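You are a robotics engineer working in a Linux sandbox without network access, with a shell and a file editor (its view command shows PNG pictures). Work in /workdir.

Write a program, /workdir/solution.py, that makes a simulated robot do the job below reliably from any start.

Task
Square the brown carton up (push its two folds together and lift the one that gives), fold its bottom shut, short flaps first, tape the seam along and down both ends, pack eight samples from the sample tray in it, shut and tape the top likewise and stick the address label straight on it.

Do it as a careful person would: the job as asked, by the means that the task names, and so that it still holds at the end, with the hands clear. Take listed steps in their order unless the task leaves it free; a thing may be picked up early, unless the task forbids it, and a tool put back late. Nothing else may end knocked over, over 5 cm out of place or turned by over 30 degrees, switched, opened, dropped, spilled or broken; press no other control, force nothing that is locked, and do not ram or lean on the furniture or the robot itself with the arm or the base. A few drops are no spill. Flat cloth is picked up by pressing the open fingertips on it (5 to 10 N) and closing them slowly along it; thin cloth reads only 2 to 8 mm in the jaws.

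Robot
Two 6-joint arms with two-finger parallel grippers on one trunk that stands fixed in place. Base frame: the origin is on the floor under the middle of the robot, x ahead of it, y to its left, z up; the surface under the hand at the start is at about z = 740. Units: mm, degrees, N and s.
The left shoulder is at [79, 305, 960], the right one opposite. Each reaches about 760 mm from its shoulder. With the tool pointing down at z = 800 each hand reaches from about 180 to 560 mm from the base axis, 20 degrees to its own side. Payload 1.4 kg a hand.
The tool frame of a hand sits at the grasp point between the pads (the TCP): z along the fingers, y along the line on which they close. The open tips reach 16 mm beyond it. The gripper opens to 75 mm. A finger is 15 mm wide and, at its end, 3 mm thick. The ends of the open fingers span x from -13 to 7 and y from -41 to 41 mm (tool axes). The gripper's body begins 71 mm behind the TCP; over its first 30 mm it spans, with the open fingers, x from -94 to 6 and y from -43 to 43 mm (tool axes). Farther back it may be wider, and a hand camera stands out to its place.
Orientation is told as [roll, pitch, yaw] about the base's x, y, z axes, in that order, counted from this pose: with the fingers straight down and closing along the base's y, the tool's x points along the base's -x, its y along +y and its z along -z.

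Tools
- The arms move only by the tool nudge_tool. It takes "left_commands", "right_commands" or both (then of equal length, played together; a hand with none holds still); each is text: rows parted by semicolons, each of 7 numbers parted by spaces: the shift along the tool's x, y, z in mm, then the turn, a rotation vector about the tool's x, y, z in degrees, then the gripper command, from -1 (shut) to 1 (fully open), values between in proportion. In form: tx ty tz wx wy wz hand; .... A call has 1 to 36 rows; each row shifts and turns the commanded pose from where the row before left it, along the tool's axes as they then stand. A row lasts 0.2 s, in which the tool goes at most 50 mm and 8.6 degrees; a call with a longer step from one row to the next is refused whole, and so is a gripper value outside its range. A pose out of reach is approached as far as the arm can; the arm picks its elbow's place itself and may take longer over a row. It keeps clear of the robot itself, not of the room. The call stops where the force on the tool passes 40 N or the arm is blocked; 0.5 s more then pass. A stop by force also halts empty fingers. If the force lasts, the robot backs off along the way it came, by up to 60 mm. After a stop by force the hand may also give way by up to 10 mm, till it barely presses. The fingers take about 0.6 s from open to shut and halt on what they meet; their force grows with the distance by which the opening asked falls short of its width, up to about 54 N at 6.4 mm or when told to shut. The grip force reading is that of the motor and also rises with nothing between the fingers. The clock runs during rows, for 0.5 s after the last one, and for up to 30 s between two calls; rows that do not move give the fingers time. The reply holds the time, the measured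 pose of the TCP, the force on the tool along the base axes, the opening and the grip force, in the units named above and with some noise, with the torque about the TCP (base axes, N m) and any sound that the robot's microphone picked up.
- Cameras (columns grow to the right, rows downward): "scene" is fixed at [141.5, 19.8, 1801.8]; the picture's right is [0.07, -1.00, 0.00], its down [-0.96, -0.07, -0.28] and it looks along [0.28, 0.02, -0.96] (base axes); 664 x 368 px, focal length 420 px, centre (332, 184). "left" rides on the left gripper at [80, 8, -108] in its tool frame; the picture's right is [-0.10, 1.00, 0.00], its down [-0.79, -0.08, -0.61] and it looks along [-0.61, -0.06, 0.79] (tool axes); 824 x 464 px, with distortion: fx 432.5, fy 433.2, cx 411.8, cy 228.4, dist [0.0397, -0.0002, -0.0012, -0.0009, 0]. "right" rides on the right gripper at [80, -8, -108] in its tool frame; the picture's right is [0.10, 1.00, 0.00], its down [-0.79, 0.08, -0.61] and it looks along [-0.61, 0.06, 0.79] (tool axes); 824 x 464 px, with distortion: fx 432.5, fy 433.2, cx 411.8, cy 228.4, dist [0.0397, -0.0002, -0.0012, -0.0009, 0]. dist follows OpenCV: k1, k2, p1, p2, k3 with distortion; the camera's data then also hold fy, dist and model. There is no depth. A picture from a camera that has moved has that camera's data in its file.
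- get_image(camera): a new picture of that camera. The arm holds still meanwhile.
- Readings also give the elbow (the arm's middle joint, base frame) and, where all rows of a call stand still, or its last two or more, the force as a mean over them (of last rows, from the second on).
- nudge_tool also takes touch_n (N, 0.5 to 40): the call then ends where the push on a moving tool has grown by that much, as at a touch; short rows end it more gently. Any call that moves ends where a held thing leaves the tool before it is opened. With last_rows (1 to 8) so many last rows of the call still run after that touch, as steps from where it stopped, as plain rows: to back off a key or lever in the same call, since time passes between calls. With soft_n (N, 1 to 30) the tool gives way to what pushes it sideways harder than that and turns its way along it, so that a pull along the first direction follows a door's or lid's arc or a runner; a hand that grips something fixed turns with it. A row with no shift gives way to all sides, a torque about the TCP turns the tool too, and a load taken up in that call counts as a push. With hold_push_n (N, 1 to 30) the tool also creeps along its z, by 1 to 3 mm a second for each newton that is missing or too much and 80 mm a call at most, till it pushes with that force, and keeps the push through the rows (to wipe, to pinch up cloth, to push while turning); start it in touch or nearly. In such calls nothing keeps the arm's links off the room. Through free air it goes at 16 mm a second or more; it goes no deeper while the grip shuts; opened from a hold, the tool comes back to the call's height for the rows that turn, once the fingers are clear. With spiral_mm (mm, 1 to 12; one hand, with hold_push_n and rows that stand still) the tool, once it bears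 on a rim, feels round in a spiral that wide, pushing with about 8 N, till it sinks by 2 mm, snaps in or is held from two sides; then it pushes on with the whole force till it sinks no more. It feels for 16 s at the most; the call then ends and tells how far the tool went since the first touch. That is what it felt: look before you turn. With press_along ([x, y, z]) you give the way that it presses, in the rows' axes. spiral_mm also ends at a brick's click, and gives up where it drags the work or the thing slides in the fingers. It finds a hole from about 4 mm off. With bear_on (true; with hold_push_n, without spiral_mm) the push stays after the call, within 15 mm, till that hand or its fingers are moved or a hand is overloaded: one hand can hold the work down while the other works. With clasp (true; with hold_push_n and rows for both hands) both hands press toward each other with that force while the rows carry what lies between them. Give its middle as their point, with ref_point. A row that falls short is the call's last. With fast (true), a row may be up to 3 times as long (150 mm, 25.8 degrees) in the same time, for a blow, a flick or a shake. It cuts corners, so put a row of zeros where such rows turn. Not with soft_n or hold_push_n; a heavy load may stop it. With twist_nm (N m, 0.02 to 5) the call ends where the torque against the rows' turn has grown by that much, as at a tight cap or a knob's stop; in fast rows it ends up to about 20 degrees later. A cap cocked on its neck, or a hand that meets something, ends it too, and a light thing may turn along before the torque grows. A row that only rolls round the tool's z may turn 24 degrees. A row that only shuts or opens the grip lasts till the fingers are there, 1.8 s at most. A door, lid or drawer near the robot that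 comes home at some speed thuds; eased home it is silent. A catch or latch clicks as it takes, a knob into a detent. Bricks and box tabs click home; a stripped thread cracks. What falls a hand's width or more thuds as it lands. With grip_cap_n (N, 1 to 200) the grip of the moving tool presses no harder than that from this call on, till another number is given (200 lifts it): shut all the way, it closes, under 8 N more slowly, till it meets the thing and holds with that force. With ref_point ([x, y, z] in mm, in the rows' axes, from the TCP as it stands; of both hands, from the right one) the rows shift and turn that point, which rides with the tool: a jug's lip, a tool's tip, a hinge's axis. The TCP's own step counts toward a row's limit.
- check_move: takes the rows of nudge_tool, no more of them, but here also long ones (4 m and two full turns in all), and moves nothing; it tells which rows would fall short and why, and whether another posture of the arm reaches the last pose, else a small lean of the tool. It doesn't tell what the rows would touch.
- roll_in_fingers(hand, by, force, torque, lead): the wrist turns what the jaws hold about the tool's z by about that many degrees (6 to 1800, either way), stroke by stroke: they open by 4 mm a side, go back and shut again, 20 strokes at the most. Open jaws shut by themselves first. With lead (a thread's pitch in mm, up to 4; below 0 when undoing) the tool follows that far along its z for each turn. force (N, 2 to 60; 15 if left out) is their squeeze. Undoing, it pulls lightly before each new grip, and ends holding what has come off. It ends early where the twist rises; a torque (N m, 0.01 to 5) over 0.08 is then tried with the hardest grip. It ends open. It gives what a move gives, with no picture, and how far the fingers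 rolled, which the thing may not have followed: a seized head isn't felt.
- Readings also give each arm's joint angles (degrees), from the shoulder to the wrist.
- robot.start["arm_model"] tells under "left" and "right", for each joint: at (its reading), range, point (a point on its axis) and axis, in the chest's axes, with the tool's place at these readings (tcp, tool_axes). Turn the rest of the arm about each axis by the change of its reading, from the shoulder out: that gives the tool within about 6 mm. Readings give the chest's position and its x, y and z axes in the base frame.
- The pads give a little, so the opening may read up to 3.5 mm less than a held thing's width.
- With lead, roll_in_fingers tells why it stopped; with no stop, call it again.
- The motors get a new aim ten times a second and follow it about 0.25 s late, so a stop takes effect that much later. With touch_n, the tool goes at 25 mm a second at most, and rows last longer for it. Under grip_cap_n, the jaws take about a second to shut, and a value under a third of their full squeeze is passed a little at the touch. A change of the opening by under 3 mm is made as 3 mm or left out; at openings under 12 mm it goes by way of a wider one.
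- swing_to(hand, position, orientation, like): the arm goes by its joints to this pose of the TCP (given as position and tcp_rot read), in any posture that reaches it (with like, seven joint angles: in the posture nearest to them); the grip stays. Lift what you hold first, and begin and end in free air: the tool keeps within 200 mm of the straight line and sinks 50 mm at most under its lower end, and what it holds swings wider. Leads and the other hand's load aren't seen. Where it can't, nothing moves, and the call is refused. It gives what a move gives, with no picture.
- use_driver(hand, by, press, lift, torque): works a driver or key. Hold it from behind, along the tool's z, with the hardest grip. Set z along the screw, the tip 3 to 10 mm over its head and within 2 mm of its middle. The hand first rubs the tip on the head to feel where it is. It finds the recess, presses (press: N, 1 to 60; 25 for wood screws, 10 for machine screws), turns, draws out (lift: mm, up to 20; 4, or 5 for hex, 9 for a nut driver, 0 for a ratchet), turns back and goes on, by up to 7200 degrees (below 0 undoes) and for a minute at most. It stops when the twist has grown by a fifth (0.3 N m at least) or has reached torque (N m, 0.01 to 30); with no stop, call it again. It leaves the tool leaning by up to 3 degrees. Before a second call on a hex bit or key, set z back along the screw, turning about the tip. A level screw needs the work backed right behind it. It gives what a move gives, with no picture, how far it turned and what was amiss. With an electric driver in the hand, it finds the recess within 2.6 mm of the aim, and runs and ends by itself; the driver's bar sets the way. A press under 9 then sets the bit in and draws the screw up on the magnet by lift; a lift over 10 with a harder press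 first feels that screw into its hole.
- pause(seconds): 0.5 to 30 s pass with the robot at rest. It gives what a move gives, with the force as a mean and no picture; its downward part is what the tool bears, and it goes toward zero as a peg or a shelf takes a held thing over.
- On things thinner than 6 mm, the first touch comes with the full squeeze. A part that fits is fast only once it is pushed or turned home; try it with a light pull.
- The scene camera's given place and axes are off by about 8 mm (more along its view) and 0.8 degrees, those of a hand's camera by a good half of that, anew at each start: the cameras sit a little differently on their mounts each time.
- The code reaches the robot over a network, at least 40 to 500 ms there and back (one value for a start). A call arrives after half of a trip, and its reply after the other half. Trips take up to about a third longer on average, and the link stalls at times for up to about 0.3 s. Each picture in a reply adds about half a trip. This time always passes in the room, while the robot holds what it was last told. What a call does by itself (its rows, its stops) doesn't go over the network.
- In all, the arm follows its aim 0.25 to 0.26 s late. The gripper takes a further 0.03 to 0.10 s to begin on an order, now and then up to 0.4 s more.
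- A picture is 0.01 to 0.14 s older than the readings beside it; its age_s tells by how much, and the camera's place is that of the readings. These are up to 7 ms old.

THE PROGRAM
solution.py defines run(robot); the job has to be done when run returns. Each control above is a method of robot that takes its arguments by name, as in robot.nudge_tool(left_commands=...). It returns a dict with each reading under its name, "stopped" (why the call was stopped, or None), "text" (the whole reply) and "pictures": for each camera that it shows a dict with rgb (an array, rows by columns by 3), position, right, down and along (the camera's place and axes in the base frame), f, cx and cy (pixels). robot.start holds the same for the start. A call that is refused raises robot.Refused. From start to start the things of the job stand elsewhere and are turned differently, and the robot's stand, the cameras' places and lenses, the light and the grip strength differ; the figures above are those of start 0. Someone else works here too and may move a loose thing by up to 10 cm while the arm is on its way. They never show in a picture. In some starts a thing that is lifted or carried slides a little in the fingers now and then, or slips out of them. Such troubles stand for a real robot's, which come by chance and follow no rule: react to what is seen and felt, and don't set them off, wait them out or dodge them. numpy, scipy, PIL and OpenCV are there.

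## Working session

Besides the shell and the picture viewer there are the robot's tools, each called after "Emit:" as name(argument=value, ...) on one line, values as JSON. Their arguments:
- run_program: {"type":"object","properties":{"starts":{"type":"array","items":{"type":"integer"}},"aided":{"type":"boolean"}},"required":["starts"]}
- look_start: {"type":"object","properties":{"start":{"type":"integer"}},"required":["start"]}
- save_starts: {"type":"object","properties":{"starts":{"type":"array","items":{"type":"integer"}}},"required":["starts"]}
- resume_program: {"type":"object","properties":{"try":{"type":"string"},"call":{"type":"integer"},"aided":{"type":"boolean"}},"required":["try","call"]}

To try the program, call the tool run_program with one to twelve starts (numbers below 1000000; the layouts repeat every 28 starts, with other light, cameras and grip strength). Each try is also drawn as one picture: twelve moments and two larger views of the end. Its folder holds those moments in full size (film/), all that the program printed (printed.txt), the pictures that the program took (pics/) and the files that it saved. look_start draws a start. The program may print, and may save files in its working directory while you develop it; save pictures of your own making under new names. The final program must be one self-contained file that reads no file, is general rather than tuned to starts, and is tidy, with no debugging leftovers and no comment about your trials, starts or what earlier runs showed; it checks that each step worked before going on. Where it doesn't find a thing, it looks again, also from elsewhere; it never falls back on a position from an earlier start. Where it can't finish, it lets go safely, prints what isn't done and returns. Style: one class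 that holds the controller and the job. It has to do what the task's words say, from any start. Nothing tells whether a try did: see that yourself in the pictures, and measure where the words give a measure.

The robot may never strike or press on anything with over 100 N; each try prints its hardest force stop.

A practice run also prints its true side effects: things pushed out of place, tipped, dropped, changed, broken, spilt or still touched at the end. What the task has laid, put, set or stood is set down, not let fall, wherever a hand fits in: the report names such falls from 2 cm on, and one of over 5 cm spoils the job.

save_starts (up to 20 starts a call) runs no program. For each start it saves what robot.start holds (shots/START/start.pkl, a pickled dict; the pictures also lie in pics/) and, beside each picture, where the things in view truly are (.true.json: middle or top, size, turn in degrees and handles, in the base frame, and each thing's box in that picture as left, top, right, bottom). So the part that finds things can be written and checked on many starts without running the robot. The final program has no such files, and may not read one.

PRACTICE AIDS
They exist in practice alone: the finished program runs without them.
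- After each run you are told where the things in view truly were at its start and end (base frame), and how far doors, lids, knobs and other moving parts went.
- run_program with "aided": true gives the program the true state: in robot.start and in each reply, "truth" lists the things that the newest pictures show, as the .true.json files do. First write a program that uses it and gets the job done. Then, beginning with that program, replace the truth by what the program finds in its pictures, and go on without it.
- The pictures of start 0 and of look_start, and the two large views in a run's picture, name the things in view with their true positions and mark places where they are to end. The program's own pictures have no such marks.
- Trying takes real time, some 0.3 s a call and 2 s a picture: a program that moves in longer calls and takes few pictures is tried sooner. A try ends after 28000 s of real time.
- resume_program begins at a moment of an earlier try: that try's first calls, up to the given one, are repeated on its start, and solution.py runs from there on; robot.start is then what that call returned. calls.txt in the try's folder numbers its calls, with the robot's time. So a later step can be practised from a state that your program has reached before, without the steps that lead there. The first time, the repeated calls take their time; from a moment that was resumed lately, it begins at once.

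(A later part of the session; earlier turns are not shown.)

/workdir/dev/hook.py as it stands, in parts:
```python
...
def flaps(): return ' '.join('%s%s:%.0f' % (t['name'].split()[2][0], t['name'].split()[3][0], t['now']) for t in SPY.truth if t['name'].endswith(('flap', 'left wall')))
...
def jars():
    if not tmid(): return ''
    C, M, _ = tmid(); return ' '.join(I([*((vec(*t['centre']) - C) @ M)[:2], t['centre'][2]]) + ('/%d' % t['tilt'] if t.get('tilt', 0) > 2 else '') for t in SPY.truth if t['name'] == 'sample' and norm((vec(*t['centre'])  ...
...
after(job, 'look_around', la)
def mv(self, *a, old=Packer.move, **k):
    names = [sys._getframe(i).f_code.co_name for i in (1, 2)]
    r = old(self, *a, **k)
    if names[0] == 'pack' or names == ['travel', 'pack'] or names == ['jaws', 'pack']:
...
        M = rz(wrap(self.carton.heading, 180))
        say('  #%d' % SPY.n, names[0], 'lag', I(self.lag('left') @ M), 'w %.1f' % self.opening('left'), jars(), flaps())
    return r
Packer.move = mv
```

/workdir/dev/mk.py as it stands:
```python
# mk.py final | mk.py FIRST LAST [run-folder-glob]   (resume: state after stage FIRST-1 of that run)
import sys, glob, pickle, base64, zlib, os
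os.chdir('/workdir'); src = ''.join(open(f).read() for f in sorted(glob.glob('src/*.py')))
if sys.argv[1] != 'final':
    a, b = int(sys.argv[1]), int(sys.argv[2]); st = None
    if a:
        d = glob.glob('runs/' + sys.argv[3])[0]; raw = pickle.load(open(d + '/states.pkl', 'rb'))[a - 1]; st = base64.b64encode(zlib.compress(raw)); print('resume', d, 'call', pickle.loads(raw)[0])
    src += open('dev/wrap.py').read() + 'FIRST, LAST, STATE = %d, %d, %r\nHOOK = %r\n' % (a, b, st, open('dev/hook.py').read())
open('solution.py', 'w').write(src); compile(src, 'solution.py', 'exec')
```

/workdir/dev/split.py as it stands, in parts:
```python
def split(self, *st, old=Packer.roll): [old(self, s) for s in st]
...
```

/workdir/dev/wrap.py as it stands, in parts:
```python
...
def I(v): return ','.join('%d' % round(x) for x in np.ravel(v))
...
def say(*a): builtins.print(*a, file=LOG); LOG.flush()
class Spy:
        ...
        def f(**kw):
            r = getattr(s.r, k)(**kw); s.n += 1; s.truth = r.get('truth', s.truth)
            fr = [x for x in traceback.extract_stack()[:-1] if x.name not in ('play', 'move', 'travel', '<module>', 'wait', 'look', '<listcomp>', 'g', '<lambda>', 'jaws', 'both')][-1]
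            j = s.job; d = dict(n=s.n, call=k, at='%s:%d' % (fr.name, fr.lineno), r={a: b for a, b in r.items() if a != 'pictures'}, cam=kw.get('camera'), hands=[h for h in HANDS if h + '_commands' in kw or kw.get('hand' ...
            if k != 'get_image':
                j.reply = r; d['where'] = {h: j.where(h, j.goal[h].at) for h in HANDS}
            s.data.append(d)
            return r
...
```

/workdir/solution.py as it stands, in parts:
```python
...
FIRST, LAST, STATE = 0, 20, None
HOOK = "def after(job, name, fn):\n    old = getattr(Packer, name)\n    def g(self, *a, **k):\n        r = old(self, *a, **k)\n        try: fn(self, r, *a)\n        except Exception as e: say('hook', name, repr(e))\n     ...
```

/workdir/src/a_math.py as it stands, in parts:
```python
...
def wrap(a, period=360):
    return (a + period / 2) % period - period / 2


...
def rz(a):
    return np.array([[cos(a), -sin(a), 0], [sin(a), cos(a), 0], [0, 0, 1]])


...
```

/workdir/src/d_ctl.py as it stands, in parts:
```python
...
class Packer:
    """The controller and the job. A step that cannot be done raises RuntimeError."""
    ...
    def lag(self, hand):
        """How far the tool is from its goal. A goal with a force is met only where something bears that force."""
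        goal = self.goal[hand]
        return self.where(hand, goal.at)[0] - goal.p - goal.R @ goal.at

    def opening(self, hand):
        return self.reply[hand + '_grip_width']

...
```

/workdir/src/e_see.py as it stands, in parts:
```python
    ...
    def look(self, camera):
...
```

Emit:
run_program(starts=[794409,244170,563880], aided=true)

```text
start 794409: the program ran to its end; ended at 783 s after 289 calls; force stops 0; side effects: fs pot3 is still touched; picture: runs/093_start794409/film.png
truly, at the start (base frame, mm): brown carton middle [489.0, 149.0, 742.0], turned -98.0 degrees; sample middle [513.0, 385.0, 768.0], turned -86.0 degrees; brown carton inside top [440.0, 156.0, 818.0], turned -98.0 degrees; sample middle [505.0, 469.0, 768.0], turned -93.0 degrees; sample middle [591.0, 393.0, 768.0], turned -72.0 degrees; sample middle [427.0, 461.0, 768.0], turned -82.0 degrees; sample middle [583.0, 477.0, 768.0], turned -79.0 degrees; sample middle [350.0, 453.0, 768.0], turned -96.0 degrees; sample middle [358.0, 370.0, 768.0], turned -89.0 degrees; sample middle [436.0, 378.0, 768.0], turned -75.0 degrees; address label middle [485.0, -364.0, 820.0], turned -90.0 degrees; brown carton back bottom flap middle [376.0, 13.0, 751.0], turned to 0.0 degrees (shut 90.0, open 0.0); brown carton right bottom flap middle [375.0, -22.0, 744.0], turned to -0.0 degrees (shut 90.0, open 0.0); brown carton front bottom flap middle [396.0, 162.0, 742.0], turned to 0.0 degrees (shut 90.0, open 0.0); brown carton back wall middle [469.0, 1.0, 751.0], turned to 178.0 degrees (shut 90.0, open 0.0); sample tray middle [470.0, 423.0, 746.0], turned -84.0 degrees
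truly, at the end (base frame, mm): brown carton middle [426.0, 49.0, 797.0], turned -43.0 degrees; sample middle [411.0, -83.0, 770.0], turned -141.0 degrees; brown carton inside top [373.0, -7.0, 748.0], turned -43.0 degrees; sample middle [452.0, -40.0, 770.0], turned -124.0 degrees; sample middle [389.0, -27.0, 776.0], turned -130.0 degrees; sample middle [427.0, 461.0, 768.0], turned -82.0 degrees; sample middle [350.0, 453.0, 768.0], turned -96.0 degrees; sample middle [358.0, 370.0, 768.0], turned -89.0 degrees; address label middle [485.0, -364.0, 820.0], turned -90.0 degrees; sample middle [505.0, 469.0, 768.0], turned -93.0 degrees; sample middle [513.0, 385.0, 768.0], turned -86.0 degrees; brown carton right bottom flap middle [427.0, -56.0, 746.0], turned to 89.9 degrees (shut 90.0, open 0.0); brown carton back bottom flap middle [345.0, -34.0, 742.0], turned to 90.2 degrees (shut 90.0, open 0.0); brown carton front bottom flap middle [400.0, 21.0, 742.0], turned to 90.2 degrees (shut 90.0, open 0.0); brown carton back wall middle [319.0, -62.0, 797.0], turned to 89.1 degrees (shut 90.0, open 0.0); brown carton right wall middle [454.0, -83.0, 797.0], turned to 90.9 degrees (shut 90.0, open 0.0)
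truly, parts that move: brown carton back bottom flap turns from 90 (shut) to 0 (open) degrees: 0 at the start, 0 to 90.3 on the way, 90.2 at the end; brown carton right bottom flap turns from 90 (shut) to 0 (open) degrees: -0 at the start, -0 to 141.1 on the way, 89.9 at the end; brown carton front bottom flap turns from 90 (shut) to 0 (open) degrees: 0 at the start, -12.7 to 90.3 on the way, 90.2 at the end; brown carton back wall turns from 90 (shut) to 0 (open) degrees: 178 at the start, 45 to 178 on the way, 89.1 at the end; brown carton left bottom flap turns from 90 (shut) to 0 (open) degrees: 0 at the start, 0 to 138.9 on the way, 89.9 at the end; brown carton left wall turns from 90 (shut) to 0 (open) degrees: 2 at the start, 2 to 107.1 on the way, 90.9 at the end; brown carton left top flap turns from 90 (shut) to 0 (open) degrees: 0 at the start, 0 to 2.7 on the way, 1.2 at the end; brown carton front top flap turns from 90 (shut) to 0 (open) degrees: 0 at the start, -0.7 to 9 on the way, 1.4 at the end
12 #286 FAIL #286 KeyError('centre') [('attempt', 1362), ('pack', 1276), ('mv', 67)]

start 244170: the program ran to its end; ended at 607 s after 237 calls; force stops 0; side effects: fs pot1 is still touched; picture: runs/093_start244170/film.png
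truly, at the start (base frame, mm): brown carton middle [399.0, 94.0, 742.0], turned -106.0 degrees; sample middle [477.0, 411.0, 768.0], turned 82.0 degrees; brown carton inside top [351.0, 108.0, 818.0], turned -106.0 degrees; sample middle [377.0, 353.0, 768.0], turned 64.0 degrees; sample middle [303.0, 376.0, 768.0], turned 78.0 degrees; sample middle [551.0, 388.0, 768.0], turned 68.0 degrees; sample middle [452.0, 330.0, 768.0], turned 75.0 degrees; sample middle [526.0, 307.0, 768.0], turned 61.0 degrees; sample middle [328.0, 457.0, 768.0], turned 85.0 degrees; sample middle [402.0, 434.0, 768.0], turned 71.0 degrees; address label middle [435.0, -464.0, 820.0], turned -90.0 degrees; brown carton back bottom flap middle [268.0, -25.0, 751.0], turned to 0.0 degrees (shut 90.0, open 0.0); brown carton front bottom flap middle [309.0, 120.0, 742.0], turned to 0.0 degrees (shut 90.0, open 0.0); brown carton left bottom flap middle [322.0, 152.0, 748.0], turned to 0.0 degrees (shut 90.0, open 0.0); brown carton back wall middle [359.0, -50.0, 751.0], turned to 178.0 degrees (shut 90.0, open 0.0); brown carton left wall middle [409.0, 128.0, 748.0], turned to 2.0 degrees (shut 90.0, open 0.0)
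truly, at the end (base frame, mm): brown carton middle [436.0, 46.0, 797.0], turned -44.0 degrees; sample middle [416.0, -73.0, 976.0], turned 13.0 degrees; brown carton inside top [383.0, -9.0, 748.0], turned -44.0 degrees; sample middle [377.0, 353.0, 768.0], turned 64.0 degrees; sample middle [303.0, 376.0, 768.0], turned 78.0 degrees; sample middle [526.0, 307.0, 768.0], turned 61.0 degrees; sample middle [452.0, 330.0, 768.0], turned 75.0 degrees; sample middle [328.0, 457.0, 768.0], turned 85.0 degrees; sample middle [402.0, 434.0, 768.0], turned 71.0 degrees; address label middle [435.0, -464.0, 820.0], turned -90.0 degrees; sample middle [477.0, 411.0, 768.0], turned 82.0 degrees; brown carton right top flap middle [463.0, -86.0, 887.0], turned to 0.0 degrees (shut 90.0, open 0.0); brown carton back top flap middle [329.0, -63.0, 891.0], turned to 1.2 degrees (shut 90.0, open 0.0); brown carton front top flap middle [436.0, 46.0, 891.0], turned to 1.4 degrees (shut 90.0, open 0.0); brown carton left top flap middle [303.0, 68.0, 887.0], turned to 1.2 degrees (shut 90.0, open 0.0); brown carton right wall middle [463.0, -87.0, 797.0], turned to 90.3 degrees (shut 90.0, open 0.0)
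truly, parts that move: brown carton back bottom flap turns from 90 (shut) to 0 (open) degrees: 0 at the start, 0 to 90.3 on the way, 90.2 at the end; brown carton front bottom flap turns from 90 (shut) to 0 (open) degrees: 0 at the start, -4.6 to 90.3 on the way, 90.2 at the end; brown carton left bottom flap turns from 90 (shut) to 0 (open) degrees: 0 at the start, 0 to 140.6 on the way, 89.9 at the end; brown carton back wall turns from 90 (shut) to 0 (open) degrees: 178 at the start, 45 to 178 on the way, 89.7 at the end; brown carton left wall turns from 90 (shut) to 0 (open) degrees: 2 at the start, 2 to 106.1 on the way, 90.3 at the end; brown carton left top flap turns from 90 (shut) to 0 (open) degrees: 0 at the start, 0 to 3.2 on the way, 1.2 at the end; brown carton back top flap turns from 90 (shut) to 0 (open) degrees: 0 at the start, 0 to 9.8 on the way, 1.2 at the end; brown carton front top flap turns from 90 (shut) to 0 (open) degrees: 0 at the start, -0.3 to 8.6 on the way, 1.4 at the end
10 #234 FAIL #234 KeyError('centre') [('attempt', 1362), ('pack', 1274), ('travel', 660), ('mv', 67)]

start 563880: the program ran to its end; ended at 639 s after 237 calls; force stops 0; side effects: fs pot6 is still touched; picture: runs/093_start563880/film.png
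truly, at the start (base frame, mm): brown carton middle [512.0, 198.0, 742.0], turned -78.0 degrees; sample middle [667.0, 436.0, 768.0], turned -71.0 degrees; brown carton inside top [463.0, 188.0, 818.0], turned -78.0 degrees; sample middle [435.0, 407.0, 768.0], turned -88.0 degrees; sample middle [512.0, 417.0, 768.0], turned -74.0 degrees; sample middle [657.0, 519.0, 768.0], turned -78.0 degrees; sample middle [425.0, 490.0, 768.0], turned -95.0 degrees; sample middle [580.0, 509.0, 768.0], turned -92.0 degrees; sample middle [590.0, 426.0, 768.0], turned -85.0 degrees; sample middle [502.0, 500.0, 768.0], turned -81.0 degrees; address label middle [535.0, -364.0, 820.0], turned -90.0 degrees; brown carton back bottom flap middle [451.0, 32.0, 751.0], turned to 0.0 degrees (shut 90.0, open 0.0); brown carton right bottom flap middle [462.0, -1.0, 744.0], turned to -0.0 degrees (shut 90.0, open 0.0); brown carton front bottom flap middle [420.0, 179.0, 742.0], turned to 0.0 degrees (shut 90.0, open 0.0); brown carton left bottom flap middle [417.0, 214.0, 748.0], turned to 0.0 degrees (shut 90.0, open 0.0); brown carton back wall middle [543.0, 52.0, 751.0], turned to 178.0 degrees (shut 90.0, open 0.0)
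truly, at the end (base frame, mm): brown carton middle [437.0, 56.0, 797.0], turned -43.0 degrees; sample middle [419.0, -63.0, 974.0], turned -143.0 degrees; brown carton inside top [384.0, 0.0, 748.0], turned -43.0 degrees; sample middle [435.0, 407.0, 768.0], turned -88.0 degrees; sample middle [512.0, 417.0, 768.0], turned -74.0 degrees; sample middle [425.0, 490.0, 768.0], turned -95.0 degrees; sample middle [580.0, 509.0, 768.0], turned -92.0 degrees; sample middle [590.0, 426.0, 768.0], turned -85.0 degrees; sample middle [502.0, 500.0, 768.0], turned -81.0 degrees; address label middle [535.0, -364.0, 820.0], turned -90.0 degrees; sample middle [667.0, 436.0, 768.0], turned -71.0 degrees; brown carton right top flap middle [466.0, -75.0, 887.0], turned to 0.0 degrees (shut 90.0, open 0.0); brown carton back top flap middle [331.0, -54.0, 891.0], turned to 1.2 degrees (shut 90.0, open 0.0); brown carton front top flap middle [436.0, 56.0, 891.0], turned to 1.4 degrees (shut 90.0, open 0.0); brown carton left top flap middle [302.0, 76.0, 887.0], turned to 1.2 degrees (shut 90.0, open 0.0); brown carton right wall middle [465.0, -75.0, 797.0], turned to 90.8 degrees (shut 90.0, open 0.0)
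truly, parts that move: brown carton back bottom flap turns from 90 (shut) to 0 (open) degrees: 0 at the start, 0 to 90.3 on the way, 90.2 at the end; brown carton right bottom flap turns from 90 (shut) to 0 (open) degrees: -0 at the start, -0 to 140.1 on the way, 90 at the end; brown carton front bottom flap turns from 90 (shut) to 0 (open) degrees: 0 at the start, -12.7 to 90.3 on the way, 90.2 at the end; brown carton left bottom flap turns from 90 (shut) to 0 (open) degrees: 0 at the start, 0 to 141 on the way, 89.9 at the end; brown carton back wall turns from 90 (shut) to 0 (open) degrees: 178 at the start, 45 to 178 on the way, 89.2 at the end; brown carton left wall turns from 90 (shut) to 0 (open) degrees: 2 at the start, 2 to 108.4 on the way, 90.8 at the end; brown carton left top flap turns from 90 (shut) to 0 (open) degrees: 0 at the start, 0 to 1.4 on the way, 1.2 at the end; brown carton front top flap turns from 90 (shut) to 0 (open) degrees: 0 at the start, -0.4 to 9.1 on the way, 1.4 at the end
10 #234 FAIL #234 KeyError('centre') [('attempt', 1362), ('pack', 1274), ('travel', 660), ('mv', 67)]
```

```bash
cd /workdir; sed -i "s/seen = {tuple(t\['centre'\]) for t in SPY.truth}/seen = {str(t.get('centre')) for t in SPY.truth}/; s/if tuple(t\['centre'\]) not in seen/if str(t.get('centre')) not in seen/" dev/hook.py; sed -n '/== 10/,$p' runs/093_start794409/log.txt | cut -c1-200
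```

```text
== 10 pack #227 t670
#229 take fit 582,474,0 -0.9,0.9,-0.1 1.00
  #235 travel lag 0,-3,-3 w 43.9 69,-25,972/6 rt:0 bt:1 ft:1 lt:1
  #238 pack lag 1,-3,3 w 43.9 70,-33,778/6 rb:90 bb:90 rt:0 fb:90
  #241 pack lag 2,-3,2 w 43.9 79,-33,772/5 rb:90 bb:90 fb:90 rt:0
  #244 jaws lag 0,-3,0 w 52.9 79,-30,770 rb:90 bb:90 fb:90 rt:0
  #247 pack lag 3,-1,-3 w 52.9 79,-30,770 rt:0 bt:1 ft:1 lt:1
#251 carton 371,-10,798 hd -43.3 cor 90.0 2,0,0,3 ok 0.90/3 | T ('426,49,797', -43.0) lt:1 bt:1 ft:1 lw:91
   jars 79,-30,770
== 11 pack #251 t714
#253 take fit 590,390,0 -0.5,0.5,0.0 1.00
  #259 travel lag 1,-2,-3 w 43.5 70,13,971/8 rt:0 ft:1 bt:1 lt:1 rb:90
  #262 pack lag 0,0,1 w 43.5 79,-30,770 69,28,776/8 rb:90 fb:90 bb:90 rt:0
  #265 pack lag 2,-1,4 w 43.5 79,-30,770 78,27,772/7 rb:90 fb:90 rt:0 bb:90
  #268 jaws lag 1,0,3 w 53.6 79,-30,770 80,29,770 rb:90 fb:90 bb:90 rt:0
  #271 pack lag 1,-2,-4 w 53.6 79,-30,770 80,29,770 rt:0 ft:1 bt:1 lt:1 rb:90 fb:90
#275 carton 370,-9,798 hd -43.3 cor 90.0 2,0,0,3 ok 0.90/3 | T ('426,49,797', -43.0) lt:1 bt:1 ft:1 lw:91
   jars 79,-30,770 80,29,770
== 12 pack #275 t757
#277 take fit 435,376,0 -0.4,0.8,-0.2 1.00
  #283 travel lag 2,0,0 w 43.9 79,-30,770 80,29,770 23,-3,973 bt:1 ft:1 rt:0 lt:1 lw:91 rb:90
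!! FAIL #286 KeyError('centre') [('attempt', 1362), ('pack', 1276), ('mv', 67)] attempt/pack/mv
```

```bash
cd /workdir && python3 - <<'E'
s=open('dev/hook.py').read()
i=s.index('def mv(')
s=s[:i]+'''def mv(self, *a, old=Packer.move, **k):
    names = [sys._getframe(i).f_code.co_name for i in (1, 2)]
    try: return old(self, *a, **k)
    finally:
        if names[0] == 'pack' or names == ['travel', 'pack'] or names == ['jaws', 'pack']:
            try:
                self.look('scene'); t0 = SPY.truth; self.look('left'); seen = {str(t.get('centre')) for t in SPY.truth}
                SPY.truth = SPY.truth + [t for t in t0 if str(t.get('centre')) not in seen]
                M = rz(wrap(self.carton.heading, 180))
                say('  #%d' % SPY.n, names[0], 'lag', I(self.lag('left') @ M), 'w %.1f' % self.opening('left'), jars(), ' '.join(f for f in flaps().split() if f[1] == 't'))
            except Exception as e: say('hook', repr(e))
Packer.move = mv
'''
open('dev/hook.py','w').write(s)
E
python3 dev/mk.py 0 20
```

```text
(no output)
```

Emit:
run_program(starts=[794409,244170,563880], aided=true)

```text
start 794409: the program ran to its end; ended at 1258 s after 551 calls; force stops 2, the hardest at 44 N; side effects: none; picture: runs/094_start794409/film.png
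truly, at the start (base frame, mm): brown carton middle [489.0, 149.0, 742.0], turned -98.0 degrees; sample middle [513.0, 385.0, 768.0], turned -86.0 degrees; brown carton inside top [440.0, 156.0, 818.0], turned -98.0 degrees; sample middle [505.0, 469.0, 768.0], turned -93.0 degrees; sample middle [591.0, 393.0, 768.0], turned -72.0 degrees; sample middle [427.0, 461.0, 768.0], turned -82.0 degrees; sample middle [583.0, 477.0, 768.0], turned -79.0 degrees; sample middle [350.0, 453.0, 768.0], turned -96.0 degrees; sample middle [358.0, 370.0, 768.0], turned -89.0 degrees; sample middle [436.0, 378.0, 768.0], turned -75.0 degrees; address label middle [485.0, -364.0, 820.0], turned -90.0 degrees; brown carton back bottom flap middle [376.0, 13.0, 751.0], turned to 0.0 degrees (shut 90.0, open 0.0); brown carton right bottom flap middle [375.0, -22.0, 744.0], turned to -0.0 degrees (shut 90.0, open 0.0); brown carton front bottom flap middle [396.0, 162.0, 742.0], turned to 0.0 degrees (shut 90.0, open 0.0); brown carton back wall middle [469.0, 1.0, 751.0], turned to 178.0 degrees (shut 90.0, open 0.0); sample tray middle [470.0, 423.0, 746.0], turned -84.0 degrees
truly, at the end (base frame, mm): brown carton middle [319.0, -56.0, 797.0], turned 135.0 degrees; sample middle [342.0, 76.0, 770.0], turned 36.0 degrees; brown carton inside top [373.0, -1.0, 748.0], turned 135.0 degrees; sample middle [299.0, 30.0, 770.0], turned 55.0 degrees; sample middle [347.0, 30.0, 770.0], turned 48.0 degrees; sample middle [406.0, -77.0, 770.0], turned -159.0 degrees; sample middle [452.0, -30.0, 770.0], turned -147.0 degrees; sample middle [407.0, -31.0, 770.0], turned -153.0 degrees; sample middle [346.0, -22.0, 767.0], turned -148.0 degrees; sample middle [396.0, 22.0, 767.0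], turned -169.0 degrees; address label middle [485.0, -364.0, 820.0], turned -90.0 degrees; brown carton back top flap middle [429.0, 50.0, 891.0], turned to 1.3 degrees (shut 90.0, open 0.0); brown carton right top flap middle [295.0, 77.0, 887.0], turned to 0.0 degrees (shut 90.0, open 0.0); brown carton front top flap middle [319.0, -55.0, 891.0], turned to 1.0 degrees (shut 90.0, open 0.0); brown carton left top flap middle [452.0, -81.0, 887.0], turned to 1.2 degrees (shut 90.0, open 0.0); brown carton back wall middle [429.0, 51.0, 797.0], turned to 89.1 degrees (shut 90.0, open 0.0)
truly, parts that move: brown carton back bottom flap turns from 90 (shut) to 0 (open) degrees: 0 at the start, -0.1 to 90.3 on the way, 90.1 at the end; brown carton right bottom flap turns from 90 (shut) to 0 (open) degrees: -0 at the start, -0 to 140.9 on the way, 89.8 at the end; brown carton front bottom flap turns from 90 (shut) to 0 (open) degrees: 0 at the start, -11.8 to 90.3 on the way, 90.1 at the end; brown carton back wall turns from 90 (shut) to 0 (open) degrees: 178 at the start, 45 to 178 on the way, 89.1 at the end; brown carton left bottom flap turns from 90 (shut) to 0 (open) degrees: 0 at the start, 0 to 139.9 on the way, 89.8 at the end; brown carton left wall turns from 90 (shut) to 0 (open) degrees: 2 at the start, 2 to 103.6 on the way, 90.9 at the end; brown carton left top flap turns from 90 (shut) to 0 (open) degrees: 0 at the start, 0 to 1.5 on the way, 1.2 at the end; brown carton front top flap turns from 90 (shut) to 0 (open) degrees: 0 at the start, -0.6 to 8.5 on the way, 1 at the end
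1 #79 Mishap: stopped in row 10 (left hand): the force on the tool passed its limit at 42 N (the readings are from a
1 #131 Mishap: stopped in row 11 (left hand): the force on the tool passed its limit at 44 N (the readings are from a
20 #551 done

start 244170: the program ran to its end; ended at 940 s after 474 calls; force stops 0; side effects: none; picture: runs/094_start244170/film.png
truly, at the start (base frame, mm): brown carton middle [399.0, 94.0, 742.0], turned -106.0 degrees; sample middle [477.0, 411.0, 768.0], turned 82.0 degrees; brown carton inside top [351.0, 108.0, 818.0], turned -106.0 degrees; sample middle [377.0, 353.0, 768.0], turned 64.0 degrees; sample middle [303.0, 376.0, 768.0], turned 78.0 degrees; sample middle [551.0, 388.0, 768.0], turned 68.0 degrees; sample middle [452.0, 330.0, 768.0], turned 75.0 degrees; sample middle [526.0, 307.0, 768.0], turned 61.0 degrees; sample middle [328.0, 457.0, 768.0], turned 85.0 degrees; sample middle [402.0, 434.0, 768.0], turned 71.0 degrees; address label middle [435.0, -464.0, 820.0], turned -90.0 degrees; brown carton back bottom flap middle [268.0, -25.0, 751.0], turned to 0.0 degrees (shut 90.0, open 0.0); brown carton front bottom flap middle [309.0, 120.0, 742.0], turned to 0.0 degrees (shut 90.0, open 0.0); brown carton left bottom flap middle [322.0, 152.0, 748.0], turned to 0.0 degrees (shut 90.0, open 0.0); brown carton back wall middle [359.0, -50.0, 751.0], turned to 178.0 degrees (shut 90.0, open 0.0); brown carton left wall middle [409.0, 128.0, 748.0], turned to 2.0 degrees (shut 90.0, open 0.0)
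truly, at the end (base frame, mm): brown carton middle [325.0, -66.0, 797.0], turned 131.0 degrees; sample middle [355.0, 64.0, 770.0], turned -171.0 degrees; brown carton inside top [382.0, -15.0, 748.0], turned 131.0 degrees; sample middle [308.0, 23.0, 770.0], turned -176.0 degrees; sample middle [356.0, 20.0, 770.0], turned -173.0 degrees; sample middle [414.0, -94.0, 770.0], turned 9.0 degrees; sample middle [458.0, -52.0, 770.0], turned 24.0 degrees; sample middle [411.0, -49.0, 770.0], turned 6.0 degrees; sample middle [357.0, -37.0, 767.0], turned 12.0 degrees; sample middle [405.0, 4.0, 767.0], turned 6.0 degrees; address label middle [435.0, -464.0, 820.0], turned -90.0 degrees; brown carton back top flap middle [440.0, 35.0, 891.0], turned to 1.1 degrees (shut 90.0, open 0.0); brown carton right top flap middle [308.0, 68.0, 887.0], turned to 0.0 degrees (shut 90.0, open 0.0); brown carton front top flap middle [325.0, -65.0, 891.0], turned to 0.8 degrees (shut 90.0, open 0.0); brown carton left top flap middle [457.0, -99.0, 887.0], turned to -0.2 degrees (shut 90.0, open 0.0); brown carton back wall middle [441.0, 35.0, 797.0], turned to 89.6 degrees (shut 90.0, open 0.0)
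truly, parts that move: brown carton back bottom flap turns from 90 (shut) to 0 (open) degrees: 0 at the start, 0 to 90.4 on the way, 90.2 at the end; brown carton front bottom flap turns from 90 (shut) to 0 (open) degrees: 0 at the start, -5.1 to 90.3 on the way, 90.2 at the end; brown carton left bottom flap turns from 90 (shut) to 0 (open) degrees: 0 at the start, 0 to 141.3 on the way, 89.8 at the end; brown carton back wall turns from 90 (shut) to 0 (open) degrees: 178 at the start, 45 to 178 on the way, 89.6 at the end; brown carton left wall turns from 90 (shut) to 0 (open) degrees: 2 at the start, 2 to 105.9 on the way, 90.4 at the end; brown carton left top flap turns from 90 (shut) to 0 (open) degrees: 0 at the start, -0.2 to 1.3 on the way, -0.2 at the end; brown carton back top flap turns from 90 (shut) to 0 (open) degrees: 0 at the start, 0 to 9.2 on the way, 1.1 at the end; brown carton front top flap turns from 90 (shut) to 0 (open) degrees: 0 at the start, -0.8 to 7.8 on the way, 0.8 at the end
11 #253 Mishap: the sample is not where it was
20 #474 done

start 563880: the program ran to its end; ended at 473 s after 189 calls; force stops 1, the hardest at 42 N; side effects: none; picture: runs/094_start563880/film.png
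truly, at the start (base frame, mm): brown carton middle [512.0, 198.0, 742.0], turned -78.0 degrees; sample middle [667.0, 436.0, 768.0], turned -71.0 degrees; brown carton inside top [463.0, 188.0, 818.0], turned -78.0 degrees; sample middle [435.0, 407.0, 768.0], turned -88.0 degrees; sample middle [512.0, 417.0, 768.0], turned -74.0 degrees; sample middle [657.0, 519.0, 768.0], turned -78.0 degrees; sample middle [425.0, 490.0, 768.0], turned -95.0 degrees; sample middle [580.0, 509.0, 768.0], turned -92.0 degrees; sample middle [590.0, 426.0, 768.0], turned -85.0 degrees; sample middle [502.0, 500.0, 768.0], turned -81.0 degrees; address label middle [535.0, -364.0, 820.0], turned -90.0 degrees; brown carton back bottom flap middle [451.0, 32.0, 751.0], turned to 0.0 degrees (shut 90.0, open 0.0); brown carton right bottom flap middle [462.0, -1.0, 744.0], turned to -0.0 degrees (shut 90.0, open 0.0); brown carton front bottom flap middle [420.0, 179.0, 742.0], turned to 0.0 degrees (shut 90.0, open 0.0); brown carton left bottom flap middle [417.0, 214.0, 748.0], turned to 0.0 degrees (shut 90.0, open 0.0); brown carton back wall middle [543.0, 52.0, 751.0], turned to 178.0 degrees (shut 90.0, open 0.0)
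truly, at the end (base frame, mm): brown carton middle [459.0, 289.0, 777.0], turned -91.0 degrees; sample middle [667.0, 436.0, 768.0], turned -71.0 degrees; brown carton inside top [409.0, 277.0, 853.0], turned -91.0 degrees; sample middle [435.0, 407.0, 768.0], turned -88.0 degrees; sample middle [512.0, 417.0, 768.0], turned -74.0 degrees; sample middle [657.0, 519.0, 768.0], turned -78.0 degrees; sample middle [425.0, 490.0, 768.0], turned -95.0 degrees; sample middle [580.0, 509.0, 768.0], turned -92.0 degrees; sample middle [590.0, 426.0, 768.0], turned -85.0 degrees; sample middle [502.0, 500.0, 768.0], turned -81.0 degrees; address label middle [535.0, -364.0, 820.0], turned -90.0 degrees; brown carton back bottom flap middle [363.0, 140.0, 763.0], turned to -0.7 degrees (shut 90.0, open 0.0); brown carton front bottom flap middle [365.0, 290.0, 777.0], turned to -0.3 degrees (shut 90.0, open 0.0); brown carton left bottom flap middle [370.0, 324.0, 789.0], turned to 0.5 degrees (shut 90.0, open 0.0); brown carton back wall middle [457.0, 139.0, 763.0], turned to 178.0 degrees (shut 90.0, open 0.0); brown carton left wall middle [459.0, 322.0, 789.0], turned to 2.0 degrees (shut 90.0, open 0.0)
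truly, parts that move: brown carton back bottom flap turns from 90 (shut) to 0 (open) degrees: 0 at the start, -0.7 to 0.4 on the way, -0.7 at the end; brown carton right bottom flap turns from 90 (shut) to 0 (open) degrees: -0 at the start, -0 to 0.1 on the way, 0.1 at the end; brown carton front bottom flap turns from 90 (shut) to 0 (open) degrees: 0 at the start, -0.3 to 0.1 on the way, -0.3 at the end; brown carton left bottom flap turns from 90 (shut) to 0 (open) degrees: 0 at the start, 0 to 0.5 on the way, 0.5 at the end; brown carton back wall turns from 90 (shut) to 0 (open) degrees: 178 at the start, 178 to 178 on the way, 178 at the end; brown carton left wall turns from 90 (shut) to 0 (open) degrees: 2 at the start, 2 to 2 on the way, 2 at the end; brown carton left top flap turns from 90 (shut) to 0 (open) degrees: 0 at the start, -0.3 to 0.3 on the way, -0.3 at the end; brown carton front top flap turns from 90 (shut) to 0 (open) degrees: 0 at the start, 0 to 0.3 on the way, 0.3 at the end
1 #79 Mishap: stopped in row 12 (left hand): the force on the tool passed its limit at 42 N (the readings are from a
1 #144 Mishap: the carton does not stay square
1 #165 Mishap: the carton does not show as it should
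1 #186 Mishap: the carton does not show as it should
1 #186 FAIL #186 RuntimeError('a step failed time and again') [('attempt', 1365)]
```

```bash
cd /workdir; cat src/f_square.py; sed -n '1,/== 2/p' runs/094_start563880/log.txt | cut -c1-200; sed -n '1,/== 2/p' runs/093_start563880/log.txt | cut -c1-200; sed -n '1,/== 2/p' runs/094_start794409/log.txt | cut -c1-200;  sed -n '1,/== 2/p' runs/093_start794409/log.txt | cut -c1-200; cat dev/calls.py
```

```text
    # Squaring and turning the carton

    def corridor(self, x):
        """The right and left bounds of the free table between the trays, for a carton at this x."""
        return [SIDE[hand] * np.min(SIDE[hand] * rim[:, 1] + 2 * np.maximum(abs(rim[:, 0] - x) - 135, 0))
                for hand, rim in sorted(self.trays.items(), reverse=True)]

    def spot_near(self, x, y, room=145):
        """A place for the carton's middle, with so much room to either tray."""
        right, left = self.corridor(x)
        return vec(x, np.clip(y, right + room, left - room), self.carton.middle[2])

    def line_up(self):
        """Slide the flat carton to where both hands have room at its folds."""
        def room(middle):
            right, left = self.corridor(middle[0])
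            folds = {hand: middle[:2] + (0, 185 * SIDE[hand]) for hand in HANDS}
            least = min(left - middle[1] - 158, middle[1] - right - 158, norm(roll - folds['right']) - 78, 42,
                        *[norm(self.trays[hand] - folds[hand]).min() for hand in HANDS])
            return least - abs(middle - 450 * X).sum() / 20
        roll = gun_shape(*self.thing('gun'))[1].mean(0)[:2]
        spot = max(block(range(410, 491, 10), range(-150, 131, 2), (TABLE,)), key=room)
        for _ in range(4):
            self.find_carton()
            start, turn = self.carton.middle, self.carton.heading + 90
            if abs(turn) < 3 and norm((start - spot)[:2] * (0.5, 1)) < 9:
                return

            def under(hand, t):
                offset = vec(np.clip((430 - start[0]) / 2, -42, 48), 110 * SIDE[hand], 0)
                return (start + t * (spot - start) + rz(turn * (1 - t)) @ offset) * (1, 1, 0)

            def drag(hand, t, height, force=0, pull=0):
                way = under(hand, t + 0.1) - under(hand, t)
                return pose(under(hand, t) + (TABLE + height) * Z, rz(turn * (1 - t)) @ ry(-12) @ DOWN, 30,
                            vec(3, 0, 16), pull * way / max(norm(way), 0.5) - force * Z)
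            self.travel(**{hand: drag(hand, 0, 40) for hand in HANDS})
            self.both(drag, [(0, 10), (0, 10, 7), *[(t, 10, 7, 3) for t in shares(5)], (1, 15), (1, 40)], step=8)
        raise RuntimeError('the flat carton does not slide into place')

    def squeeze(self, raised):
        """Push the folds together, lift the right one, and hold it past square till the creases have set."""
        M, side, start = rz(self.carton.heading + 90), SIDE.get, self.carton.corner
        fold = self.carton.middle * vec(1, 1, 0) + M @ vec(-10, LONG + WIDE * cos(start), TABLE)
        floor = dict.fromkeys(HANDS, 0 if start < 10 else 2)

        def tip(hand, y, z, lean=20, force=NONE):
            return pose(fold + M @ vec(0, y, z + floor[hand]), M @ rx(-side(hand) * lean) @ DOWN, 0,
                        vec(-2, -3 * side(hand), 16), M @ force)

        def beside(hand, z, force=0):
            return tip(hand, side(hand) * (LONG + WIDE + 9) - LONG - WIDE, z, 16 + 4 * side(hand), -force * Z)

        def pushing(hand, corner, force, slide=0, gap=0):
            if hand == 'left':
                return tip(hand, max(gap, 0) - slide, 2 + max(gap, 0), 20 + corner / 10, -force * Y)
            notch = vec(0, -2 * LONG - (2 * WIDE + gap) * cos(corner), (2 * WIDE + gap) * sin(corner))
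            return tip(hand, notch[1] - slide, notch[2] + BOARD + raised, np.interp(corner, (70, 110), (20, 10)),
                       -force * unit(notch))
        if start < 10:
            self.travel(**{hand: beside(hand, 30) for hand in HANDS})
            self.both(beside, [(0,), (-1, 6)], step=6)
            floor = {hand: self.where(hand, self.goal[hand].at)[0][2] - TABLE for hand in HANDS}
            self.move(left=beside('left', 3), right=beside('right', 8.5 + raised))
            self.both(pushing, [(2, 2), (3.2, 10)], step=4)
        else:
            self.travel(left=pushing('left', start, 0, 0, 15), right=pushing('right', start, 0, 20, 15))
            self.both(pushing, [(start, 0), (start, 4)], step=4)
        for station in ((5, 20), (10, 20), (20, 15), (35, 12)):
            if station[0] > start:
                expect(self.clasps(), 'a finger slid off its fold')
                self.both(pushing, [station], step=8)
        right, left = self.corridor(fold[0])
        slide = np.clip(fold[1] - LONG - (left + right) / 2, 20, 70) * (start < 10)
        self.carton = altered(self.carton, middle=fold + M @ vec(10, -LONG - slide - 5, 0), corner=86)
        rest = [(50, 10, slide / 3), (65, 8, slide * 2 / 3), (80, 7, slide), (90, 6, slide), (100, 4, slide, -2)]
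        self.both(pushing, [station for station in rest if station[0] > start], step=8)
        self.move(left=[tip('left', 15 - slide, 20, 30), tip('left', 40 - slide, 190, 30), tip('left', 190, 190, 0)])
        self.move(right=[pushing('right', corner, 0, slide, -2) for corner in (110, 120, 128, 134, 139)], step=8)
        self.wait(25)
        self.move(right=[pushing('right', corner, 0, slide, 4) for corner in range(130, 60, -10)], step=6)
        self.move(right=shifted(self.goal['right'], 40 * Z))

    def clasps(self):
        """Whether something between the hands bears their push."""
        felt = self.reply['left_force'][1] - self.reply['right_force'][1]
        return felt > 0.45 * (self.goal['right'].force - self.goal['left'].force)[1]

    def square_up(self):
        if self.carton.corner < 10:
            self.line_up()
        if self.carton.corner < 82:
            self.squeeze(-0.8 - 2 * sin(120 * self.tries))
            self.find_carton()
        expect(abs(self.carton.corner - 90) < 10 + 5 * self.tries, 'the carton does not stay square')

    def tip_over(self, hold, **then):
        """Clasp the carton between both hands and tip it a quarter turn away from the robot."""
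        before = self.carton
        if before.on == then['on']:
            return
        start, turn, spot = before.middle, wrap(before.heading, 90), self.spot_near(hold.x, 0)
        corners = (np.vstack(carton_shape(before)) - start) @ rz(turn)

        def middle(t, above=0):
            point = (1 - t) * (start + hold.point) + t * (spot + ry(90) @ hold.point) - ry(90 * t) @ hold.point
            return vec(*point[:2], TABLE + above - np.min(corners @ ry(90 * t)[2]))

        def clasp(hand, t, above, gap=0, force=hold.force):
            M = rz(turn * (1 - t)) @ ry(90 * t)
            return pose(middle(t, above) + M @ ((hold.point + gap * Y) * (1, SIDE[hand], 1)),
                        M @ ry(-66) @ inward(hand, hold.lean), hold.grip, hold.at, -SIDE[hand] * force * M @ Y)
        self.travel(**{hand: clasp(hand, 0, 25, 42, 0) for hand in HANDS})
        self.both(clasp, [(0, 0, 12, 0), (0, 0, 0, 0), (0, 0)], step=10)
        self.carton = altered(before, middle=middle(1), **then)
        t, above = 0, 0
        for leg in np.array_split(np.linspace(0, 1, 16), 5):
            if not self.clasps():
                break
            t, above = leg[-1], 10
            self.both(clasp, [(share, above) for share in leg], step=15)
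        else:
            above = -2
            self.both(clasp, [(t, above)], step=4)
        self.both(clasp, [(t, above, 0, 0), (t, above + 2, 8, 0), (t, above + 35, 42, 0)], step=8)
        self.find_carton()
        expect(self.carton.on == then['on'], 'the carton did not tip over')
== 0 survey #0 t0
gun 517.7,-214.1,0.8 label 527.9,-360.7,0.4 corr -142,352
== 1 square_up #60 t90
#64 carton 517,129,746 hd -77.9 cor 2.0 0,0,0,0 ok 0.95/3 | T ('512,198,742', -78.0) lb:0 bb:0 fb:0 lw:2
#70 carton 459,90,746 hd -88.9 cor 2.0 0,0,0,0 ok 0.99/3 | T ('468,159,742', -89.0) lb:0 bb:0 fb:0 lw:2
!! Mishap: stopped in row 12 (left hand): the force on the tool passed its limit at 42 N (the readings are from after the stop); the commanded pose is now the measured one square_up/squeeze/both/mv
#92 carton 456,75,746 hd -90.8 cor 2.0 0,0,0,0 ok 0.99/3 | T ('468,147,742', -91.0) bb:0 lb:0 fb:0 lw:2
#104 around {'gun': ['518,-216,1'], 'label': ['528,-362,0'], 'sample': ['421,411,0', '410,495,0', '487,505,0', '498,421,0', '575,432,0', '641,525,0', '565,515,0', '652,442,0']} None | T {('590,426,768
#112 carton 456,76,746 hd -90.6 cor 2.0 0,0,0,0 ok 0.98/3 | T ('468,147,742', -91.0) lb:0 bb:0 fb:0 lw:2
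#122 carton 454,80,746 hd -90.2 cor 2.0 0,0,0,0 ok 0.96/3 | T ('465,151,742', -90.0) lb:0 fb:0 bb:0 lw:2
#144 carton 449,222,746 hd -91.3 cor 2.0 0,0,0,0 ok 0.63/153 | T None fb:-0 lb:0 bb:-1 lw:2
!! Mishap: the carton does not stay square square_up/expect
!! Mishap: the carton does not show as it should look_around
!! Mishap: the carton does not show as it should look_around
!! FAIL #186 RuntimeError('a step failed time and again') [('attempt', 1365)] attempt
== 0 survey #0 t0
gun 517.4,-214.0,0.8 label 527.7,-360.7,0.1 corr -142,352
== 1 square_up #60 t92
#64 carton 516,129,746 hd -78.0 cor 2.0 0,0,0,0 ok 0.98/3 | T ('512,198,742', -78.0) lb:0 bb:0 fb:0 lw:2
#70 carton 461,91,746 hd -88.3 cor 2.0 0,0,0,0 ok 0.95/3 | T ('469,160,742', -89.0) lb:0 bb:0 fb:0 lw:2
#88 carton 464,114,818 hd -90.1 cor 92.4 0,0,0,0 ok 0.96/3 | T ('475,108,742', -91.0) bb:0 lb:-0 rb:0 lw:92
== 2 tip_over #88 t209
== 0 survey #0 t0
gun 474.3,-221.4,0.1 label 483.1,-367.9,-0.1 corr -149,311
== 1 square_up #60 t105
#64 carton 479,72,746 hd -98.4 cor 2.0 0,0,0,0 ok 1.00/3 | T ('489,149,742', -98.0) lb:0 bb:0 fb:0 lw:2
#70 carton 457,78,746 hd -89.6 cor 2.0 0,0,0,0 ok 0.97/3 | T ('457,156,742', -89.0) lb:0 fb:0 bb:0 lw:2
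!! Mishap: stopped in row 10 (left hand): the force on the tool passed its limit at 42 N (the readings are from after the stop); the commanded pose is now the measured one square_up/squeeze/both/mv
#92 carton 456,64,746 hd -90.2 cor 2.0 0,0,0,0 ok 1.00/3 | T ('458,142,742', -90.0) bb:0 lb:0 fb:-0 lw:2
#104 around {'gun': ['474,-223,0'], 'label': ['483,-369,0'], 'sample': ['514,383,0', '505,467,0', '427,459,0', '358,368,0', '436,376,0', '350,451,0', '582,475,0', '591,391,0']} None | T {('591,393,768
#112 carton 457,64,746 hd -90.2 cor 2.0 0,0,0,0 ok 0.96/3 | T ('458,142,742', -90.0) lb:0 bb:0 fb:-0
#122 carton 455,70,746 hd -89.7 cor 2.0 0,0,0,0 ok 0.96/3 | T ('455,148,742', -89.0) lb:0 fb:0 bb:0 lw:2
!! Mishap: stopped in row 11 (left hand): the force on the tool passed its limit at 44 N (the readings are from after the stop); the commanded pose is now the measured one square_up/squeeze/both/mv
#144 carton 448,59,746 hd -92.2 cor 2.0 0,0,0,0 ok 0.99/3 | T ('452,137,742', -92.0) lb:0 bb:0 fb:0 lw:2
#156 around {'gun': ['474,-222,1'], 'label': ['483,-368,0'], 'sample': ['428,459,0', '350,451,0', '436,375,0', '358,368,0', '506,466,0', '591,390,0', '583,474,0', '514,382,0']} None | T {('591,393,768
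#164 carton 448,59,746 hd -92.2 cor 2.0 0,0,0,0 ok 0.96/3 | T ('452,137,742', -92.0) lb:0 bb:0 fb:0
#174 carton 450,71,746 hd -90.2 cor 2.0 0,0,0,0 ok 0.96/3 | T ('451,149,742', -90.0) lb:0 fb:0 bb:0 lw:2
#196 carton 452,92,818 hd -91.7 cor 92.5 0,0,0,0 ok 0.91/3 | T ('453,92,742', -91.0) bb:0 lb:0 rb:0 lw:92
== 2 tip_over #196 t417
== 0 survey #0 t0
gun 474.0,-220.7,0.2 label 482.6,-367.3,-0.2 corr -149,311
== 1 square_up #60 t106
#64 carton 478,73,746 hd -98.2 cor 2.0 0,0,0,0 ok 0.99/3 | T ('489,149,742', -98.0) lb:0 fb:0 bb:0 lw:2
#70 carton 457,80,746 hd -90.2 cor 2.0 0,0,0,0 ok 0.97/3 | T ('458,158,742', -90.0) lb:0 fb:0 bb:0 lw:2
#88 carton 461,92,818 hd -91.5 cor 92.3 0,0,0,0 ok 0.91/3 | T ('462,92,742', -91.0) bb:0 rb:0 lb:-0 lw:92
== 2 tip_over #88 t228
# calls.py glob [from to] [filter]: one line per call
exec(open('/workdir/dev/off.py').read()); a, b = map(int, sys.argv[2:4]) if len(sys.argv) > 3 else (0, 9999)
for d in sorted(glob.glob('runs/' + sys.argv[1])):
    print(d)
    for c in data(d):
        if a <= c['n'] <= b and 'where' in c and (len(sys.argv) < 5 or any(k in c['at'] for k in sys.argv[4:])):
            r = c['r']; o = []
            for h in c['hands']:
                g = c['goal'][h]; p, R = c['where'][h]; o.append('%s %s e%s F%s w%.0f' % (h[0].upper(), I(p), I(p - g['p'] - g['R'] @ g['at']), I(r[h + '_force']), r[h + '_grip_width']))
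            print(c['n'], c['at'], *o, ' '.join('%s%s:%.0f' % (t['name'].split()[2][0], t['name'].split()[3][0], t['now']) for t in r.get('truth', []) if t['name'].endswith(('flap', 'left wall')) and abs(t['now']) > 0.5), *[l[6:] for l in r['text'].split('\n') if l.startswith('heard')], (r['stopped'] or '')[:80], *[str(r[k])[:100] for k in r if 'out of reach' in k])
```

View /workdir/runs/094_start563880/film.png

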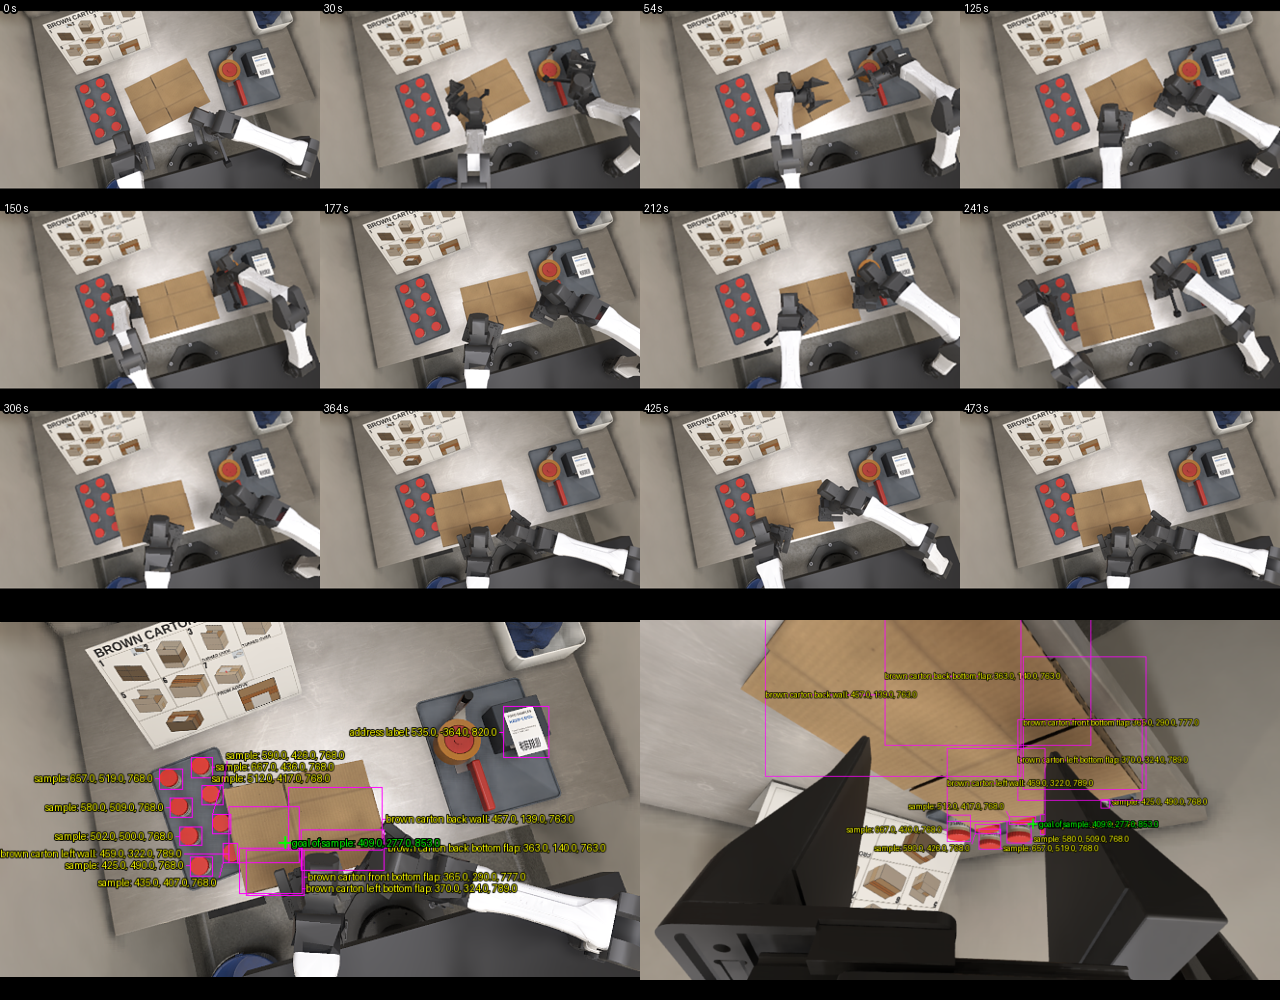

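```bash
cd /workdir && python3 dev/calls.py '094_start563880' 71 132 squeeze; python3 dev/calls.py '094_start794409' 71 186 squeeze; python3 dev/calls.py '093_start563880' 71 84 squeeze;  python3 dev/calls.py '093_start794409' 71 84 squeeze
```

```text
runs/094_start563880
runs/094_start794409
186 squeeze:962  
runs/093_start563880
82 squeeze:962  
runs/093_start794409
82 squeeze:962  
```

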